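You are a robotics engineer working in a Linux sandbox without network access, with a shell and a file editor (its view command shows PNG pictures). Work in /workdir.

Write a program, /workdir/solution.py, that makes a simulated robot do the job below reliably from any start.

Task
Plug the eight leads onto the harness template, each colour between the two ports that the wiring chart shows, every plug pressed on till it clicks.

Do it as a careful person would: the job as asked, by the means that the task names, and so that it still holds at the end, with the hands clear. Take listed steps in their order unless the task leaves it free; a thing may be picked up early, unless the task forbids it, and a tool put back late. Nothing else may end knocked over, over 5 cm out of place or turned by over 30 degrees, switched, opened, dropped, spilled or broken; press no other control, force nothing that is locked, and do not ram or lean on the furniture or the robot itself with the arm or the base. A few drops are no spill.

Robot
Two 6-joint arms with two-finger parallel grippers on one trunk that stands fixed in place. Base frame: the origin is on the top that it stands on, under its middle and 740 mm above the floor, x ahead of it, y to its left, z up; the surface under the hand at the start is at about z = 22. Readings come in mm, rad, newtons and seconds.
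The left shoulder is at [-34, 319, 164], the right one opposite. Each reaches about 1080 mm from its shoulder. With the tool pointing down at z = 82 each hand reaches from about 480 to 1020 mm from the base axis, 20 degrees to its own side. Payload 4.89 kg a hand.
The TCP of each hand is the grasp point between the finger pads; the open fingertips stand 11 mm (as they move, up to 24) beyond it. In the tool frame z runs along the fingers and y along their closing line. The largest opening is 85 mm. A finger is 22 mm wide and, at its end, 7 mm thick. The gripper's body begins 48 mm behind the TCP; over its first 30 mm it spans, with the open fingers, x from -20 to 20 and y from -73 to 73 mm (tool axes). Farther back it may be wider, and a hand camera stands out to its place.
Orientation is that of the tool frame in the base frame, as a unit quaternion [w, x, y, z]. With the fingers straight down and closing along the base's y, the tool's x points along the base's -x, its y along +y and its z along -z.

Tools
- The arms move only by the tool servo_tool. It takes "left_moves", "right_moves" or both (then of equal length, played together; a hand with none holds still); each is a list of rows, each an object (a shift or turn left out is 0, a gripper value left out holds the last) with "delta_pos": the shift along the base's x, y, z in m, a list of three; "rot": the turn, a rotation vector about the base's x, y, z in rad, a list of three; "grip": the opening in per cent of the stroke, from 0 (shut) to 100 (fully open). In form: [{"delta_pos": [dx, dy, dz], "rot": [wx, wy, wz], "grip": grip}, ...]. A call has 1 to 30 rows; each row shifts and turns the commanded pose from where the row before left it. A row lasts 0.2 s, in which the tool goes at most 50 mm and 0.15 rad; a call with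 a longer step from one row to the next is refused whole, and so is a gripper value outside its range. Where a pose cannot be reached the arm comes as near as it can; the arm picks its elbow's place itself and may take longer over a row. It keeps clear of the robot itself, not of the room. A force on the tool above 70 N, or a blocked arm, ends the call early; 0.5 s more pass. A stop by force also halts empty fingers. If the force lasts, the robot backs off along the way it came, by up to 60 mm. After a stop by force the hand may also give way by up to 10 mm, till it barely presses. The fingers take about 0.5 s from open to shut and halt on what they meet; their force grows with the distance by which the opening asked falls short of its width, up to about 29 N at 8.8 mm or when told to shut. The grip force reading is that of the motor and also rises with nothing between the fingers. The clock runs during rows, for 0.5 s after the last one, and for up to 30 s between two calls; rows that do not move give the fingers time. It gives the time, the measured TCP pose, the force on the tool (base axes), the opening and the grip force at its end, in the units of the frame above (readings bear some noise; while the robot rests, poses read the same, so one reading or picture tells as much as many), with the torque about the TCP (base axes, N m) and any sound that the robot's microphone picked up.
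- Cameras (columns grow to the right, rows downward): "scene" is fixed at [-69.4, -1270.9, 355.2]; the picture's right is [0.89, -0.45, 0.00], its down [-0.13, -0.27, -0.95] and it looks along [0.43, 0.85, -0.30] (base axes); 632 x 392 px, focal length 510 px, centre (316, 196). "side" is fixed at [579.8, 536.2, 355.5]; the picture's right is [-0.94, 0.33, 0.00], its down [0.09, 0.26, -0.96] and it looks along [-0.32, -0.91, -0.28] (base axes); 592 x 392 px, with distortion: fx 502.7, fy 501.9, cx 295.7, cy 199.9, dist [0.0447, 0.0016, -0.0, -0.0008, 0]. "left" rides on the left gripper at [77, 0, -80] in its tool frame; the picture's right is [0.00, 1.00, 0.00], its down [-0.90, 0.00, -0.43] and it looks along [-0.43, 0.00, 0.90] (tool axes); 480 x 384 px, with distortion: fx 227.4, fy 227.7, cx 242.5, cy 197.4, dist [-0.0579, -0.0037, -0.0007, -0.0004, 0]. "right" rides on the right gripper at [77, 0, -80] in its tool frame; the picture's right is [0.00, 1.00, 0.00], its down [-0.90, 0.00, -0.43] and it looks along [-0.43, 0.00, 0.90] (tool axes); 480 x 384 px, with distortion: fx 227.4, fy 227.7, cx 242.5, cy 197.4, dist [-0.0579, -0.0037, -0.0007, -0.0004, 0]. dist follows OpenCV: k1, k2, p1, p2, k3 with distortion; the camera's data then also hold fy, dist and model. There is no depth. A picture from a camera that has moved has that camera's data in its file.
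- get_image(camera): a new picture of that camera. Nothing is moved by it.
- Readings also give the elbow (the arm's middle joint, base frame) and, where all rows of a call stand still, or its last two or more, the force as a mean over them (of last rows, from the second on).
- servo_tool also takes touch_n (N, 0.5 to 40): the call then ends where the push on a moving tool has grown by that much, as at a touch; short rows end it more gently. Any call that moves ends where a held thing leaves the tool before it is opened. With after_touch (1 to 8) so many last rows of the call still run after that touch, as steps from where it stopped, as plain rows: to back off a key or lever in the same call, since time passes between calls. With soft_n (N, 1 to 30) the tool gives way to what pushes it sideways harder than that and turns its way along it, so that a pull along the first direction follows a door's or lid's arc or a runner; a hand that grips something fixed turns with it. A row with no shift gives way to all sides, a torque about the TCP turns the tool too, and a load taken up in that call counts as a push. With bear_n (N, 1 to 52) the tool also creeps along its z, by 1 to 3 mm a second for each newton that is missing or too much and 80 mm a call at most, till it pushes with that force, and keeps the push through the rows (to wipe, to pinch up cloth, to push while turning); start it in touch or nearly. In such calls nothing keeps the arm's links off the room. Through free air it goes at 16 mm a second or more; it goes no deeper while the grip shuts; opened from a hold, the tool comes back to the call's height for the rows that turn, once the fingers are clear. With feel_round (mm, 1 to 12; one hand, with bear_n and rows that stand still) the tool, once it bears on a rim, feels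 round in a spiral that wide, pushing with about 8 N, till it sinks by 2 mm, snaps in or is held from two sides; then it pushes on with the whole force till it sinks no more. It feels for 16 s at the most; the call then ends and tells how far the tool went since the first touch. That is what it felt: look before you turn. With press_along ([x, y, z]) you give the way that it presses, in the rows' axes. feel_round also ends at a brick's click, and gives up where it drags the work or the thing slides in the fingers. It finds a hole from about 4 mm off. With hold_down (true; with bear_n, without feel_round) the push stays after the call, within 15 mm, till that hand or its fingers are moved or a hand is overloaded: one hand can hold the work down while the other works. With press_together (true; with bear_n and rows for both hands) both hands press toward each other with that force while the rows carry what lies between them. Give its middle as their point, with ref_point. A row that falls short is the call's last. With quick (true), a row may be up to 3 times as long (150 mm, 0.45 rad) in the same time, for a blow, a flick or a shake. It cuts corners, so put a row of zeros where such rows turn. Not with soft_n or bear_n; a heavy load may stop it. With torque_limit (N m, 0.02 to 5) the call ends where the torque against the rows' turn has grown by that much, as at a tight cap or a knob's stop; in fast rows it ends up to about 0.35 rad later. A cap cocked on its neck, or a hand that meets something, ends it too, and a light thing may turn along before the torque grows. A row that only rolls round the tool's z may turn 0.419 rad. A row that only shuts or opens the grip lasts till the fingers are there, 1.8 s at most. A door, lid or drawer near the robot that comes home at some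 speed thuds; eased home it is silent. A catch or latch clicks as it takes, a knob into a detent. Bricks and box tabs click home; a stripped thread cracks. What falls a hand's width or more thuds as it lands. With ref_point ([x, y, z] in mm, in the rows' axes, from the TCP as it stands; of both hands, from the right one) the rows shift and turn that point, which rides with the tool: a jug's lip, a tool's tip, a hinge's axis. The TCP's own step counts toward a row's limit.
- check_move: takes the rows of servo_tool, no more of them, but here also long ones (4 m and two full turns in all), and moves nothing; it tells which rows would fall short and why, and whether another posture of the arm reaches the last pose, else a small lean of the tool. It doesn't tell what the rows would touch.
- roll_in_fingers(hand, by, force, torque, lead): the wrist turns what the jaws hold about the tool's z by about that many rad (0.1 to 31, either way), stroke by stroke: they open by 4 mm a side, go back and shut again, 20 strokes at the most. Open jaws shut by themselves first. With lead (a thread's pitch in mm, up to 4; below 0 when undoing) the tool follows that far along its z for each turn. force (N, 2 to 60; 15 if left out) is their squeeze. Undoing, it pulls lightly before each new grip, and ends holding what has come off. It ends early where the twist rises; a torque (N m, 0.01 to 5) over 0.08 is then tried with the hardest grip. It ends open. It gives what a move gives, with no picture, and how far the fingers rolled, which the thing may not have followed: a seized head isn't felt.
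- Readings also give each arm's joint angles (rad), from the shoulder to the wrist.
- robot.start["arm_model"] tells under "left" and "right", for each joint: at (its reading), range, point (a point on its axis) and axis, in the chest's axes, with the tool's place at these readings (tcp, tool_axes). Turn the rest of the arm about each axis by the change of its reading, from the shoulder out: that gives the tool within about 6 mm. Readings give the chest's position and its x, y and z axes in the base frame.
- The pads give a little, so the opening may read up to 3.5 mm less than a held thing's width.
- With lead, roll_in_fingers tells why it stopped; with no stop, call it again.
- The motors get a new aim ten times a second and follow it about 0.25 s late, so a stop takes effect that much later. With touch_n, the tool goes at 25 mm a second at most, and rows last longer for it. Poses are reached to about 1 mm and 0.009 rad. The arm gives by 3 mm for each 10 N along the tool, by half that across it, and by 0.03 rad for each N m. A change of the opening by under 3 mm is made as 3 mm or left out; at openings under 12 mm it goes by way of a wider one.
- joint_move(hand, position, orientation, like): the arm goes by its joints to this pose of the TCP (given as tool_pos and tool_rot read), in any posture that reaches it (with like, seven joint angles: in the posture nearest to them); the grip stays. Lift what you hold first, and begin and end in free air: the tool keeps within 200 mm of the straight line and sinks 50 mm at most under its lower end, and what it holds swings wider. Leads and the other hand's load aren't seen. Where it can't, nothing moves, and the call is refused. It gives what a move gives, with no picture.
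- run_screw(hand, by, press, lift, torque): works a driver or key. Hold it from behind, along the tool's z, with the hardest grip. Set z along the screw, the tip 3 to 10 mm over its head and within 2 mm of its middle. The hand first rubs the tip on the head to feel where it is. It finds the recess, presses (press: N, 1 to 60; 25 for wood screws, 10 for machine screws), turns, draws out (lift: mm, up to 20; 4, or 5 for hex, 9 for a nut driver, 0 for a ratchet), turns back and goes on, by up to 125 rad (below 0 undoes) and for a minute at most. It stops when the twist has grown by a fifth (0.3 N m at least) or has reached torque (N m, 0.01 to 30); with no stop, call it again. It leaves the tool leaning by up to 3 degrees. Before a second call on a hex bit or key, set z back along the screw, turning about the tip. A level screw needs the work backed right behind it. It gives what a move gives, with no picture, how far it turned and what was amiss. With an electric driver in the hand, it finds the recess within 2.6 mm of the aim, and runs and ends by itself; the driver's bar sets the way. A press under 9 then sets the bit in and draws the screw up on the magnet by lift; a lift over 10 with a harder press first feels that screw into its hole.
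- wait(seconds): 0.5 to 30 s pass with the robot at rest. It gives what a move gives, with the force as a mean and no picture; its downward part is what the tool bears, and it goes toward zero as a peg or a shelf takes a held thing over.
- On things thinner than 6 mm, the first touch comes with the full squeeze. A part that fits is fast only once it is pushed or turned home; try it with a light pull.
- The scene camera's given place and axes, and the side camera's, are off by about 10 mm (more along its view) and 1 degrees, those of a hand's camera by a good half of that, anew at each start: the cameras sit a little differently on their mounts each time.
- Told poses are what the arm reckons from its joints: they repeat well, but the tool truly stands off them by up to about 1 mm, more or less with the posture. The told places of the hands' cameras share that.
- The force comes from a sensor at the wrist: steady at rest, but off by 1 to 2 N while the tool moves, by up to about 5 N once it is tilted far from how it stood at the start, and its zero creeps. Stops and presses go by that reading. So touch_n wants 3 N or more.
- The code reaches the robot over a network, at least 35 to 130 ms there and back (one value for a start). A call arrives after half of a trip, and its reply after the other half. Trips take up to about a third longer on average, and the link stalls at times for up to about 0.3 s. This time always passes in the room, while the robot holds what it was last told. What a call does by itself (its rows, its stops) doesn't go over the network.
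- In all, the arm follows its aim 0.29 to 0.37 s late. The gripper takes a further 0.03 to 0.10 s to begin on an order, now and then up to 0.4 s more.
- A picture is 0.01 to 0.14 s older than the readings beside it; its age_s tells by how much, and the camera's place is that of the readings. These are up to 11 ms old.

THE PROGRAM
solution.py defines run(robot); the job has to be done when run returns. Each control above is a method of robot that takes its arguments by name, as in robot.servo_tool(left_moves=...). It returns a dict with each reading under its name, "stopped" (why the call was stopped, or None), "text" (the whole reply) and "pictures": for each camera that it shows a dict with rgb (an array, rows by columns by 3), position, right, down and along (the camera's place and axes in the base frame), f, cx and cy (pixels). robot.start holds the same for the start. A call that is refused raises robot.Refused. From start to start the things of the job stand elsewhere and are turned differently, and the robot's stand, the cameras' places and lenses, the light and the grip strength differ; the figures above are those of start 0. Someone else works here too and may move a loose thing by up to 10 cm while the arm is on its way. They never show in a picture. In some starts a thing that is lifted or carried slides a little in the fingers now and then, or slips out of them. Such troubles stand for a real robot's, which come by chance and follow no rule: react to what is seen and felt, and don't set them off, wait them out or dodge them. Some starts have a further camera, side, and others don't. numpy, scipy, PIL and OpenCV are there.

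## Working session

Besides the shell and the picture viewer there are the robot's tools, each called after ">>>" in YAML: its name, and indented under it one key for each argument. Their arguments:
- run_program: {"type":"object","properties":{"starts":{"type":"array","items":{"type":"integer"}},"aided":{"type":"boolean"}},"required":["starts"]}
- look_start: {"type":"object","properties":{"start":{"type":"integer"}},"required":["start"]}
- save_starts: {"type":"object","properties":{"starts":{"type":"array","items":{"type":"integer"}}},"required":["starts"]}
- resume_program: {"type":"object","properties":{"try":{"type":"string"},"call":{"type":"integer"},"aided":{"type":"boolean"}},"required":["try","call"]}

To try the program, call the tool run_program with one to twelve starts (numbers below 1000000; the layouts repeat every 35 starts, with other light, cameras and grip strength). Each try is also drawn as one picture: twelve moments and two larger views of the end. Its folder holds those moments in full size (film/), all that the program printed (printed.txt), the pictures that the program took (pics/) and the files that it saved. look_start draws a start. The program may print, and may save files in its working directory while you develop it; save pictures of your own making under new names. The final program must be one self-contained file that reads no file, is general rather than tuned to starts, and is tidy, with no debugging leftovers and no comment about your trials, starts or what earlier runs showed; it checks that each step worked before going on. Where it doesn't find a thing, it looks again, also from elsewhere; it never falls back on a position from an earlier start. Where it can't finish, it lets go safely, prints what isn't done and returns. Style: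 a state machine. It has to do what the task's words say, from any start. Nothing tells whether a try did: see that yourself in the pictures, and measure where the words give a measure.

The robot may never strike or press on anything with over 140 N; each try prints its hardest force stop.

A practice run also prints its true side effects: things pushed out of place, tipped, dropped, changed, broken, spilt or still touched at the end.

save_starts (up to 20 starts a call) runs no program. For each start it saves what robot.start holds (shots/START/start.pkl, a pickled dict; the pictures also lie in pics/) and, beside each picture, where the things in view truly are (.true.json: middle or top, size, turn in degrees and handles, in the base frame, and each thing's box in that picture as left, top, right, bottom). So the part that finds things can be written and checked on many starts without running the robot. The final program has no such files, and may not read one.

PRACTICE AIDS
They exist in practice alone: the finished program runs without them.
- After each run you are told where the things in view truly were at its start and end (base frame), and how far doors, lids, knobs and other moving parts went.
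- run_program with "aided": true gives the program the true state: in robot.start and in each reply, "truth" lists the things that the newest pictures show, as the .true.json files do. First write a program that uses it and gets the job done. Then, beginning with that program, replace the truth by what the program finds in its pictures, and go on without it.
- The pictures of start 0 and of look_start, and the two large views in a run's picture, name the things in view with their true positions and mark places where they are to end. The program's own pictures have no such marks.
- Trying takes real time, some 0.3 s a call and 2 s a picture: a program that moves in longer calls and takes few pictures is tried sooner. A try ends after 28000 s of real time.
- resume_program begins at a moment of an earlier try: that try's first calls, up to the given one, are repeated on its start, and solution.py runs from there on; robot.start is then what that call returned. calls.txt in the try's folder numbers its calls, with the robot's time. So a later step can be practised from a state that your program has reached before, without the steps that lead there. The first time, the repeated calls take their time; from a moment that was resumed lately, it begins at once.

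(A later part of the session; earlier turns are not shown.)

View /workdir/dev/a.png

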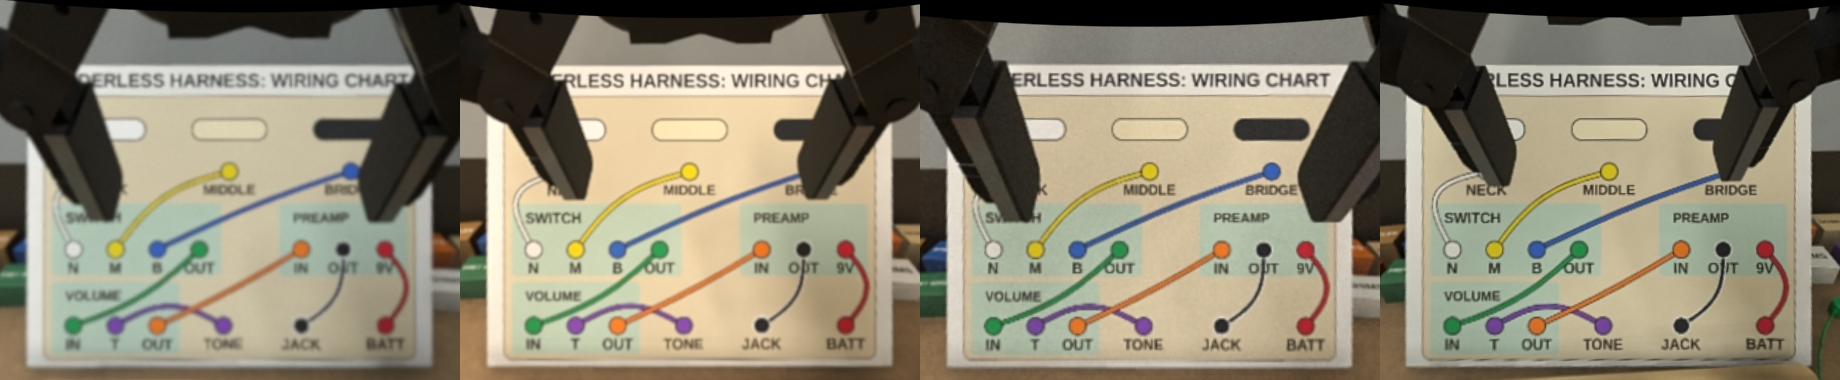

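```bash
cd /workdir; ls; ls dev dev/parts runs; wc -l dev/parts/*; cat dev/parts/p1_base.py
```

```text
dev
pics
runs
shots
solution.py
start0
dev:
H.npy
__pycache__
a.png
b.png
ba0.py
build.py
cal010.pkl
cal_all.py
cam.py
cm.py
cm2.py
col.py
core.py
crops.py
crops2.py
harness.py
kin.py
lib.py
m1.png
m2.png
mont.py
parts
q0.pkl
stereo.py
t1.py
t2.py
t3.py
t4.py
tile.py
viz.py

dev/parts:
p1_base.py
p2_colour.py
p3_board.py
p4_arm.py
p5_look.py

runs:
002_start1
003_start0
004_start0
005_start0
006_start0
007_start0
008_start0
009_start0
010_start0
010_start1
010_start11
010_start12
010_start14
010_start16
010_start17
010_start19
010_start2
010_start4
010_start5
010_start7
011_start0
011_start4
011_start5
011_start7
012_start0
012_start12
012_start16
012_start3
012_start4
012_start6
  144 dev/parts/p1_base.py
  234 dev/parts/p2_colour.py
  146 dev/parts/p3_board.py
  233 dev/parts/p4_arm.py
  166 dev/parts/p5_look.py
  923 total
"""Plugs the eight leads onto the harness template as the wiring chart shows.

Lengths are in mm, angles in degrees unless a name says otherwise, places in the base frame.
The right hand does the work and its camera the looking; the left hand keeps out of the way.
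A pose is [x, y, z, yaw, pitch] of the point midway between the shut fingertips.
"""
import itertools
from dataclasses import dataclass

import cv2
import numpy as np
from scipy.ndimage import gaussian_filter1d, map_coordinates
from scipy.optimize import least_squares, linear_sum_assignment
from scipy.spatial.transform import Rotation

# ---------------------------------------------------------------- the things

# Template, in its own frame: origin in the middle of its top, x toward the pickups.
PORTS = {
    "battery": (-96, -156), "jack": (-96, -72), "tone": (-96, 6),
    "volume out": (-96, 72), "volume t": (-96, 114), "volume in": (-96, 156),
    "preamp 9v": (-20, -156), "preamp out": (-20, -114), "preamp in": (-20, -72),
    "switch out": (-20, 30), "switch b": (-20, 72), "switch m": (-20, 114), "switch n": (-20, 156),
    "bridge": (58, -122), "middle": (58, 0), "neck": (58, 122),
}
OUTLINE = (-131, 132, -186, 186)
PANELS = [(-124, -52, 50, 178), (-46, 26, 8, 178), (-46, 26, -178, -50)]
PARTS = [(-80, -52, -167, -109), (-80, -53, -86, -57), (-78, -54, -6, 18), (-78, -54, 66, 90),
         (7, 21, 40, 102), (7, 20, -172, -127),
         (87, 113, -164, -80), (87, 113, -42, 42), (87, 113, 80, 164)]
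LEVER = (10, 18, 66, 76)
BOARD_TOP, PARTS_TOP, LEVER_TOP = 22.0, 41.0, 52.0
DISC_RADIUS, DISC_TOP, PIN_TOP = 9.0, 26.0, 34.1

# Plug: heights count from its mouth; the cord leaves it sideways through a stub.
RADIUS, HEIGHT, COLLAR_RADIUS, COLLAR_HEIGHT = 8.0, 20.0, 7.0, 4.0
BODY_MIDDLE = (HEIGHT + COLLAR_HEIGHT) / 2
STUB_HEIGHT, STUB_RADIUS, STUB_REACH, CORD_RADIUS = 13.0, 2.3, 14.0, 1.3

# Gripper.
TIP, STROKE, FINGER_HALF_WIDTH, FINGER_THICKNESS = 24.3, 85.0, 11.0, 7.0
UP = np.array([0.0, 0.0, 1.0])


# ---------------------------------------------------------------- geometry

def unit(v):
    return v / (np.linalg.norm(v, axis=-1, keepdims=True) + 1e-9)


def wrap(angle):
    return (angle + 180.0) % 360.0 - 180.0


def heading(v):
    return np.degrees(np.arctan2(v[..., 1], v[..., 0]))


def level(angle):
    """The horizontal unit vector with that heading."""
    a = np.radians(angle)
    return np.stack([np.cos(a), np.sin(a), np.zeros_like(a)], -1)


def spin(angle):
    return Rotation.from_euler("z", angle, degrees=True).as_matrix()


def tool_axes(pose):
    """Columns x, y, z of the tool. With pitch above 0 the wrist leans toward the yaw's heading."""
    pose = np.asarray(pose, float)
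    ahead, pitch = level(pose[..., 3]), np.radians(pose[..., 4:5])
    return np.stack([-ahead * np.cos(pitch) + UP * np.sin(pitch), np.cross(UP, ahead),
                     -ahead * np.sin(pitch) - UP * np.cos(pitch)], -1)


def shifted(pose, by):
    return np.r_[pose[:3] + by, pose[3:]]


def segment_distance(points, a, b):
    along = b - a
    share = np.clip(((points - a) * along).sum(-1) / ((along * along).sum(-1) + 1e-9), 0, 1)
    return np.linalg.norm(points - a - share[..., None] * along, axis=-1)


def ramp(value, low, high):
    return np.clip((value - low) / (high - low), 0, 1)


def disc(radius):
    r = int(np.ceil(radius))
    return (np.hypot(*np.mgrid[-r:r + 1, -r:r + 1]) <= radius + 0.01).astype(np.uint8)


class View:
    """A picture of the hand camera; mount is the camera's shift and turn from its told place."""

    def __init__(self, picture, mount=None):
        self.picture, self.rgb = picture, picture["rgb"]
        u, _, vt = np.linalg.svd(np.array([picture[k] for k in ("right", "down", "along")], float).T)
        mount = np.zeros(6) if mount is None else mount
        self.eye = np.array(picture["position"], float) + u @ vt @ mount[:3]
        self.axes = u @ vt @ Rotation.from_rotvec(mount[3:]).as_matrix()
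        self.focal = np.array([picture["f"], picture.get("fy", picture["f"])])
        self.centre = np.array([picture["cx"], picture["cy"]])
        self.lens = np.array(picture.get("dist", np.zeros(5)), float)

    def _bend(self, p):
        k1, k2, p1, p2, k3 = self.lens
        x, y = p[..., 0], p[..., 1]
        r2 = np.minimum(x * x + y * y, 3.0)
        gain = 1 + r2 * (k1 + r2 * (k2 + r2 * k3))
        return np.stack([x * gain + 2 * p1 * x * y + p2 * (r2 + 2 * x * x),
                         y * gain + 2 * p2 * x * y + p1 * (r2 + 2 * y * y)], -1)

    def project(self, points):
        c = (np.asarray(points, float) - self.eye) @ self.axes
        return self._bend(c[..., :2] / np.maximum(c[..., 2:], 1e-3)) * self.focal + self.centre

    def ray(self, pixels):
        bent = (np.asarray(pixels, float) - self.centre) / self.focal
        p = bent
        for _ in range(10):
            p = p + bent - self._bend(p)
        return unit(np.concatenate([p, np.ones_like(p[..., :1])], -1) @ self.axes.T)

    def at_height(self, pixels, z):
        ray = self.ray(pixels)
        return self.eye + ray * (z - self.eye[2]) / ray[..., 2:]

    def sample(self, points, image=None):
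        """The picture's values at a grid of points."""
        pixels = np.clip(self.project(points), -9, 999).astype(np.float32)
        image = self.rgb if image is None else image
        return cv2.remap(image, pixels[..., 0], pixels[..., 1], cv2.INTER_LINEAR)

    def shows(self, points):
        """Whether points fall in the part of the picture that the open fingers leave free."""
        column, row = np.moveaxis(self.project(points), -1, 0)
        height, width = self.rgb.shape[:2]
        free = (row < 212) | ((row < 340) & (abs(column - self.centre[0]) < 55))
        return free & (row > 2) & (row < height - 3) & (column > 2) & (column < width - 3)
```

```bash
cd /workdir; cat dev/parts/p2_colour.py dev/parts/p3_board.py
```

```text
# ---------------------------------------------------------------- colours

WOOD = np.array([150.0, 120.0, 92.0], np.float32)
# Where each lead's colour lies from the bench's own in the plane of chroma().
HUES = {"red": (120, -110), "orange": (115, -20), "yellow": (115, 72), "green": (-118, 145),
        "blue": (-190, -32), "purple": (-80, -72)}
GREY = (-52, 0)
COLOURS = list(HUES) + ["white", "black"]


def chroma(rgb):
    """Hue and saturation of a white-balanced image as a vector from the colour of wood."""
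    rgb = rgb + WOOD * 0.05
    share = rgb / rgb.sum(-1, keepdims=True) - WOOD / WOOD.sum()
    return np.stack([(share[..., 0] - share[..., 2]) * 350, share[..., 1] * 600], -1)


def toward(tint, hue):
    """How far a tint goes toward a hue and how far it strays, as shares of that hue."""
    hue = np.array(hue, np.float32) / np.dot(hue, hue)
    return tint @ hue, abs(tint[..., 0] * hue[1] - tint[..., 1] * hue[0])


def likeness(rgb, ground, colour, close=False):
    """0 to 1 for each pixel: how much it looks like a lead of that colour on that ground."""
    tint = chroma(rgb)
    if colour in HUES:
        along, astray = toward(tint, HUES[colour])
        along = along * ramp(astray - 0.15 * along, 0.25, 0.1)
        if not close:
            return ramp(along, 0.15, 0.6)
        brightness = np.clip(rgb.sum(-1) / ground.sum(-1), 0.75, 1.5)
        full = np.clip(np.percentile(along, 97), 0.6, 1.3)
        return ramp(np.minimum(along / full, 1 - (1 - along / full) * brightness), 0.2, 0.75)
    plain = ramp(np.linalg.norm(tint - np.array(GREY) * 0.6, axis=-1), 85, 55)
    if colour == "white":
        paler = ramp(rgb[..., 2] / ground[..., 2], 1.1, 1.6)
        return paler * ramp(toward(tint, GREY)[0], 0.0, 0.4) * plain
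    darker = rgb[..., 0] / ground[..., 0]
    grey = ramp(toward(tint, GREY)[0], 0.3, 0.8) * ramp(darker, 1.0, 0.8)
    return np.maximum(ramp(darker, 0.72, 0.38), grey) * plain


def ground_of(rgb, span):
    """The image with everything narrower than about half the span (pixels) taken out."""
    step = max(int(span / 15), 1)
    small = np.clip(rgb[::step, ::step] * 0.7, 1, 255).astype(np.uint8)
    smooth = cv2.medianBlur(small, 15).astype(np.float32) / 0.7
    return cv2.resize(smooth, rgb.shape[1::-1], interpolation=cv2.INTER_LINEAR)


# ---------------------------------------------------------------- plugs in pictures

@dataclass
class Plug:
    """A plug's place: the middle of its body, and its axes (stub, sideways, mouth to top)."""
    middle: np.ndarray
    axes: np.ndarray
    match: float = 1.0

    @property
    def stub(self):
        return self.axes[:, 0]

    @property
    def axis(self):
        return self.axes[:, 2]

    @property
    def tilt(self):
        return np.degrees(np.arccos(np.clip(self.axis[2], -1, 1)))

    def at(self, height):
        return self.middle + self.axis * (height - BODY_MIDDLE)


def plug_axes(stub, axis):
    side = unit(np.cross(axis, stub))
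    return np.stack([np.cross(side, axis), side, axis], -1)


class Patch:
    """A view redrawn as if aimed straight at one point, for comparing it with a plug's outline."""
    STEP, HALF = 0.8, 26

    def __init__(self, view, balance, point, colour):
        self.eye, self.range = view.eye, np.linalg.norm(point - view.eye)
        self.along = unit(point - view.eye)
        right = unit(np.cross(view.axes[:, 1], self.along))
        self.across = np.stack([right, np.cross(self.along, right)], -1)
        wide = np.moveaxis(np.mgrid[-45:46, -45:46][::-1], 0, -1) * self.STEP
        points = point + wide @ self.across.T
        rgb = view.sample(points, view.rgb.astype(np.float32)) * balance
        rgb = cv2.GaussianBlur(rgb, (0, 0), 0.6)
        ground = ground_of(rgb, 75)
        inner = (slice(45 - self.HALF, 46 + self.HALF),) * 2
        self.rgb, self.points, self.grid = rgb[inner], points[inner], wide[inner].astype(np.float32)
        body = likeness(rgb, ground, colour, close=True)[inner].astype(np.float32)
        self.body = cv2.morphologyEx(body, cv2.MORPH_CLOSE, disc(1.5))
        along, astray = toward(chroma(self.rgb), GREY)
        shiny = ramp(self.rgb[..., 2] / ground[inner][..., 2], 1.0, 1.5)
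        self.metal = np.maximum(ramp(along, 0.15, 0.6) * (colour != "black"), shiny)
        self.metal = (self.metal * ramp(astray, 0.6, 0.3) * (1 - self.body)).astype(np.float32)
        self.valid = view.shows(self.points)
        self.plain = colour not in HUES

    def blob_ray(self):
        """The ray through the plug-sized blob nearest to the patch's middle, or None."""
        solid = cv2.GaussianBlur(self.body * self.valid, (0, 0), 1.0) > 0.45
        solid = cv2.morphologyEx(solid.astype(np.uint8), cv2.MORPH_CLOSE, disc(2))
        count, _, stats, centres = cv2.connectedComponentsWithStats(
            cv2.morphologyEx(solid, cv2.MORPH_OPEN, disc(5)))
        centres = [(centres[i] - self.HALF) * self.STEP for i in range(1, count)
                   if stats[i, cv2.CC_STAT_AREA] * self.STEP ** 2 < 620]
        if not centres:
            return None
        return unit(self.along * self.range + self.across @ min(centres, key=np.linalg.norm))

    def _flat(self, points):
        scale = self.range / ((points - self.eye) @ self.along)[:, None]
        return ((points - self.eye) @ self.across * scale).astype(np.float32), scale.astype(np.float32)

    def _cylinder(self, grid, start, end, radius):
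        """Distance of the grid's points from the outlines of cylinders."""
        (a, scale_a), (b, scale_b) = self._flat(start), self._flat(end)
        length = np.linalg.norm(b - a, axis=1, keepdims=True) + 1e-6
        way = (b - a + 1e-6) / np.linalg.norm(b - a + 1e-6, axis=1, keepdims=True)
        normal = way[:, ::-1] * np.float32([-1, 1])
        s = way @ grid.T - (way * a).sum(1, keepdims=True)
        t = abs(normal @ grid.T - (normal * a).sum(1, keepdims=True))
        width = radius * (scale_a + (scale_b - scale_a) * np.clip(s / length, 0, 1))
        distance = np.maximum(t - width, np.maximum(-s, s - length))
        for centre, offset, r in ((start, s, radius * scale_a), (end, s - length, radius * scale_b)):
            facing = abs((unit(end - start) * unit(centre - self.eye)).sum(1, keepdims=True))
            minor = r * np.maximum(facing, 0.08).astype(np.float32)
            p, q = offset / minor, t / r
            g = np.sqrt(p * p + q * q) + 1e-6
            rim = (g - 1) * g / (np.sqrt((p / minor) ** 2 + (q / r) ** 2) + 1e-7)
            distance = np.minimum(distance, np.maximum(rim, t - r))
        return distance

    def outline(self, middles, axes, swell, keep):
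        """What share of each kept pixel plugs' coloured parts and collars would cover."""
        grid, stub, axis = self.grid[keep], axes[:, :, 0], axes[:, :, 2]
        mouth = middles - axis * BODY_MIDDLE
        shoulder, root = mouth + axis * COLLAR_HEIGHT, mouth + axis * STUB_HEIGHT
        swell = np.float32(swell)[:, None]
        body, collar, neck, cord = (np.clip(0.5 + (swell - self._cylinder(grid, *part)) / 2.0, 0, 1) for part in (
            (shoulder, mouth + axis * HEIGHT, RADIUS), (mouth, shoulder, COLLAR_RADIUS),
            (root, root + stub * STUB_REACH, STUB_RADIUS), (root, root + stub * (STUB_REACH + 4), CORD_RADIUS)))
        coloured = np.maximum(body, np.maximum(neck, cord))
        mouth_first = ((axis * unit(middles - self.eye)).sum(1) > 0)[:, None]
        return (np.where(mouth_first, coloured * (1 - collar), coloured),
                np.where(mouth_first, collar, collar * (1 - coloured)))

    def misfit(self, middles, axes, swell, sparse=False):
        keep = self.valid & (np.linalg.norm(self.grid, axis=-1) < 20.5)
        if sparse:
            keep &= (np.indices(keep.shape) % 2 == 0).all(0)
        coloured, collar = self.outline(middles, axes, swell, keep)
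        body, metal = self.body[keep], self.metal[keep]
        if self.plain:
            coloured = coloured + collar * (0.15 + 0.5 * body)
        return np.concatenate([coloured - body, 0.6 * (0.6 * collar - metal)], 1)


def lowest_point(middles, axes):
    rise = axes[..., 2, 2]
    lean = np.sqrt(np.maximum(1 - rise * rise, 0) + 1e-4)
    body = -abs(rise) * (HEIGHT - BODY_MIDDLE) - lean * RADIUS
    return middles[..., 2] + np.minimum(body, -rise * BODY_MIDDLE - lean * COLLAR_RADIUS)


def descend(residuals, start, steps, rounds=14):
    """Damped least squares for a function that takes many guesses at once; gives (cost, guess)."""
    x, damping = np.array(start, float), 0.05
    cost = np.inf
    for _ in range(rounds):
        r = residuals(np.vstack([x, x + np.diag(steps)])).astype(float)
        slope = r[1:] - r[0]
        normal = slope @ slope.T
        tries = [x - steps * np.linalg.solve(normal + (d * np.diag(normal).mean() + 1e-9) * np.eye(len(x)),
                                             slope @ r[0]) * gain
                 for d, gain in ((damping * 0.1, 2.0), (damping * 0.1, 1.0), (damping, 1.0), (damping * 20, 1.0))]
        costs = (residuals(np.array(tries)).astype(float) ** 2).sum(1)
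        cost = r[0] @ r[0]
        if costs.min() > cost - 0.02:
            break
        x, cost = tries[costs.argmin()], costs.min()
    return cost, x


def fit_plug(views, balance, guess, colour, floor):
    """The plug that best explains the views near a guessed place, or None."""
    for _ in range(2):
        patches = [Patch(v, balance, guess, colour) for v in views]
        rays = [(p.eye, p.blob_ray()) for p in patches]
        rays = [(eye, np.eye(3) - np.outer(r, r)) for eye, r in rays if r is not None]
        if len(rays) < 2:
            return None
        guess = np.linalg.solve(sum(m for _, m in rays) + 0.003 * np.eye(3),
                                sum(m @ eye for eye, m in rays) + 0.003 * guess)
    patches = [Patch(v, balance, guess, colour) for v in views]
    turns = level(np.arange(0, 360, 15.0))
    families = [[plug_axes(t, UP) for t in turns], [plug_axes(t, -UP) for t in turns],
                [plug_axes(np.cross(UP, t) * np.cos(r) + UP * np.sin(r), t)
                 for t in turns for r in np.radians([-15, 40, 90, 140, 195])]]
    results = []
    for family, keep in zip(families, (1, 1, 4)):
        family = np.array(family)
        middles, swell = np.tile(guess, (len(family), 1)), np.zeros(len(family))
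        costs = sum((p.misfit(middles, family, swell, True) ** 2).sum(1) for p in patches)
        seeds = []
        for axes in family[np.argsort(costs)]:
            if len(seeds) < keep and all(np.trace(axes.T @ s) < 2.0 for s in seeds):
                seeds.append(axes)
        if keep > 1:
            seeds.append(seeds[0] * [1, -1, -1])
        for seed in seeds:
            def residuals(x, seed=seed):
                axes = Rotation.from_rotvec(x[:, 3:6]).as_matrix() @ seed
                rest = lowest_point(x[:, :3], axes) - floor
                priors = np.stack([x[:, 6] * 2, np.minimum(rest, 0) + 0.4 * np.tanh(np.maximum(rest, 0) / 4) * 4,
                                   4 * (axes[:, 2, 2] - seed[2, 2])], 1)
                return np.hstack([p.misfit(x[:, :3], axes, x[:, 6]) for p in patches] + [priors])
            cost, x = descend(residuals, np.r_[guess, np.zeros(4)], np.r_[[0.2] * 3, [0.025] * 3, 0.1])
            results.append((cost, Plug(x[:3], Rotation.from_rotvec(x[3:6]).as_matrix() @ seed)))
    cost, plug = min(results, key=lambda r: r[0])
    blank = sum((p.body[p.valid & (np.linalg.norm(p.grid, axis=-1) < 20.5)] ** 2).sum() for p in patches)
    plug.match = 1 - cost / (blank + 1e-6)
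    plug.results, plug.patches = results, patches
    return plug


# ---------------------------------------------------------------- the template in pictures

def on_board(board, points):
    """Points of the template's frame in the base frame; board is [x, y, z, yaw]."""
    return np.asarray(points, float) @ spin(board[3]).T + board[:3]


def box_grid(box, step):
    """Level points all over a box (x from, x to, y from, y to), rows along x."""
    x, y = np.meshgrid(np.arange(box[0], box[1], step), np.arange(box[2], box[3], step), indexing="ij")
    return np.stack([x, y, np.zeros_like(x)], -1).astype(float)


def in_box(points, box):
    x, y = points[..., 0], points[..., 1]
    return (x >= box[0]) & (x <= box[1]) & (y >= box[2]) & (y <= box[3])


def spot_board(view):
    """The template's rough place from its pattern of green panels, or None."""
    step = 4.0
    grid = box_grid((0, 760, -900, 150), step) + UP * BOARD_TOP
    rgb = view.sample(grid).astype(np.float32)
    green = np.where(rgb[..., 1] > rgb[..., 0] * 1.25, 1.0, -0.5) * view.shows(grid)
    around, best = box_grid((-220, 221, -220, 221), step), (0.0, None)
    for yaw in np.arange(-45, 46, 2.0):
        local = around @ spin(yaw)
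        pattern = np.any([in_box(local, p) for p in PANELS], 0) * 1.5 - in_box(local, OUTLINE) * 0.5
        score = cv2.filter2D(green, -1, pattern, borderType=cv2.BORDER_CONSTANT) / (pattern > 0).sum()
        if score.max() > best[0]:
            best = score.max(), np.r_[grid[np.unravel_index(score.argmax(), score.shape)], yaw]
    return best[1] if best[0] > 0.6 else None


def board_edges():
    """Points on the edges of the panels and port discs, their outward normals, and which are discs."""
    rows = []
    for x0, x1, y0, y1 in PANELS:
        for s in np.linspace(0.08, 0.92, 14):
            x, y = x0 + (x1 - x0) * s, y0 + (y1 - y0) * s
            rows += [(x, y0, 0, 0, -1, 0), (x, y1, 0, 0, 1, 0), (x0, y, 0, -1, 0, 0), (x1, y, 0, 1, 0, 0)]
    for port in PORTS.values():
        for out in level(np.arange(0, 360, 18.0)):
            rows.append(np.r_[port + out[:2] * DISC_RADIUS, DISC_TOP - BOARD_TOP, out])
    rows = np.array(rows, float)
    return rows[:, :3], rows[:, 3:], rows[:, 2] > 0


EDGE_POINTS, EDGE_NORMALS, EDGE_ON_DISC = board_edges()


def find_edges(view, board, reach, usable):
    """Where the picture has the template's edges, searched that many mm to both sides."""
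    points, normals = on_board(board, EDGE_POINTS), EDGE_NORMALS @ spin(board[3]).T
    pixels = view.project(points)
    across = unit(view.project(points + 0.5 * np.cross(normals, UP)) - pixels)[:, ::-1] * [1, -1]
    scale = 2 * ((view.project(points + 0.5 * normals) - pixels) * across).sum(1)
    across *= np.sign(scale)[:, None]
    offsets = np.linspace(-1, 1, 41) * (np.maximum(reach * abs(scale), 2) + 2)[:, None]
    line = np.moveaxis(pixels[:, None] + offsets[..., None] * across[:, None], -1, 0)[::-1]
    red, blue = (map_coordinates(view.rgb[..., c].astype(float), line, order=1) for c in (0, 2))
    spacing = offsets[:, 1] - offsets[:, 0]
    slope = gaussian_filter1d(np.where(EDGE_ON_DISC[:, None], -blue, red), 2, axis=1, order=1) / spacing[:, None]
    each, peak = np.arange(len(points)), slope[:, 4:-4].argmax(1) + 4
    before, here, after = (slope[each, peak + k] for k in (-1, 0, 1))
    found = offsets[each, peak] + spacing * 0.5 * (before - after) / np.minimum(before - 2 * here + after, -1e-6)
    facing = ((points - view.eye) * normals).sum(1)
    good = (here > 6) & (peak > 4) & (peak < 36) & view.shows(points) & usable
    good &= ((points - view.eye) @ view.axes[:, 2] > 30)
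    good &= ~EDGE_ON_DISC | ((facing > -10) & (facing < 0.45 * (view.eye[2] - DISC_TOP)))
    return good, (pixels + found[:, None] * across)[good], across[good]


def fit_board(pictures, unpack, start, prior, reaches, usable=True):
    """Fits numbers that unpack to (board, mount) to the template's edges; gives them and the count that fit."""
    x = np.array(start, float)
    for reach in reaches:
        board, mount = unpack(x)
        edges = [find_edges(View(p, mount), board, reach, usable) for p in pictures]

        def residuals(x):
            board, mount = unpack(x)
            points = on_board(board, EDGE_POINTS)
            return np.concatenate([((View(p, mount).project(points[good]) - pixels) * across).sum(1)
                                   for p, (good, pixels, across) in zip(pictures, edges)] + [prior(x)])
        result = least_squares(residuals, x, loss="soft_l1" if reach > 4 else "cauchy", f_scale=0.4,
                               x_scale="jac", max_nfev=25)
        x = result.x
    return x, int((abs(result.fun) < 0.5).sum())


# ---------------------------------------------------------------- the chart in pictures

# The chart leans on a stand and draws the ports as the template has them. Its place is [x, y, yaw] of its foot.
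CHART_SLOPE, CHART_MIDDLE, CHART_STRETCH, CHART_HALF_WIDTH, CHART_LENGTH = 60.0, 142.5, 1.04, 204.0, 308.0


def chart_axes(yaw):
    """Up the chart's face, across it, and out of it."""
    ahead, slope = level(np.asarray(yaw, float)), np.radians(CHART_SLOPE)
    return (ahead * np.cos(slope) + UP * np.sin(slope), np.cross(UP, ahead),
            UP * np.cos(slope) - ahead * np.sin(slope))


def chart_dots(charts):
    up, across, _ = (a[:, None] for a in chart_axes(charts[:, 2]))
    ports = np.array(list(PORTS.values()), float)
    return (charts * [1, 1, 0])[:, None] + (ports[:, :1] + CHART_MIDDLE) * up + ports[:, 1:] * CHART_STRETCH * across


def read_chart(views, balance, near):
    """The chart's place and the two ports of each colour, or None if they cannot be read for sure."""
    images = [cv2.GaussianBlur(v.rgb * balance, (0, 0), 1.0) for v in views]
    marks = []
    for rgb in images:
        ink = np.max([likeness(rgb, rgb, c) for c in HUES], 0).astype(np.float32)
        marks.append(cv2.GaussianBlur(cv2.morphologyEx(ink, cv2.MORPH_OPEN, disc(3.5)), (0, 0), 2.5))
    chart = np.array(near, float)
    for step, count in ((np.array([5, 5, 2.0]), 16), (np.array([1, 1, 0.4]), 6)):
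        charts = chart + np.mgrid[(slice(-count, count + 1),) * 3].reshape(3, -1).T * step
        dots = chart_dots(charts).reshape(-1, len(PORTS) * (2 * count + 1), 3)
        score = sum(v.sample(dots, mark) * v.shows(dots) for v, mark in zip(views, marks))
        chart = charts[score.reshape(len(charts), -1).sum(1).argmax()]
    dots = chart_dots(chart[None])
    seen = np.array([v.shows(dots)[0] for v in views])
    if not seen.any(0).all():
        return None
    tones = np.array([v.sample(dots, rgb)[0] for v, rgb in zip(views, images)])
    tones = (tones * seen[..., None]).sum(0) / seen.sum(0)[:, None]
    paper = np.tile(np.percentile(tones.max(1), 75) * WOOD / WOOD[0], (len(tones), 1))
    fits = np.array([likeness(tones, paper, c) for c in COLOURS for _ in range(2)])
    slots, ports = linear_sum_assignment(-fits)
    if fits[slots, ports].min() < 0.3:
        return None
    names = np.array(list(PORTS))[ports].reshape(-1, 2)
    return chart, {colour: tuple(map(str, pair)) for colour, pair in zip(COLOURS, names)}


def chart_solid(chart):
    """The chart with its stand as (outward normal, offset) of bounding planes."""
    up, across, out = chart_axes(chart[2])
    foot, ahead = chart * [1, 1, 0], level(chart[2])
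    return [(out, out @ foot), (across, across @ foot + CHART_HALF_WIDTH), (-across, CHART_HALF_WIDTH - across @ foot),
            (UP, up[2] * CHART_LENGTH), (-ahead, -ahead @ foot)]
```

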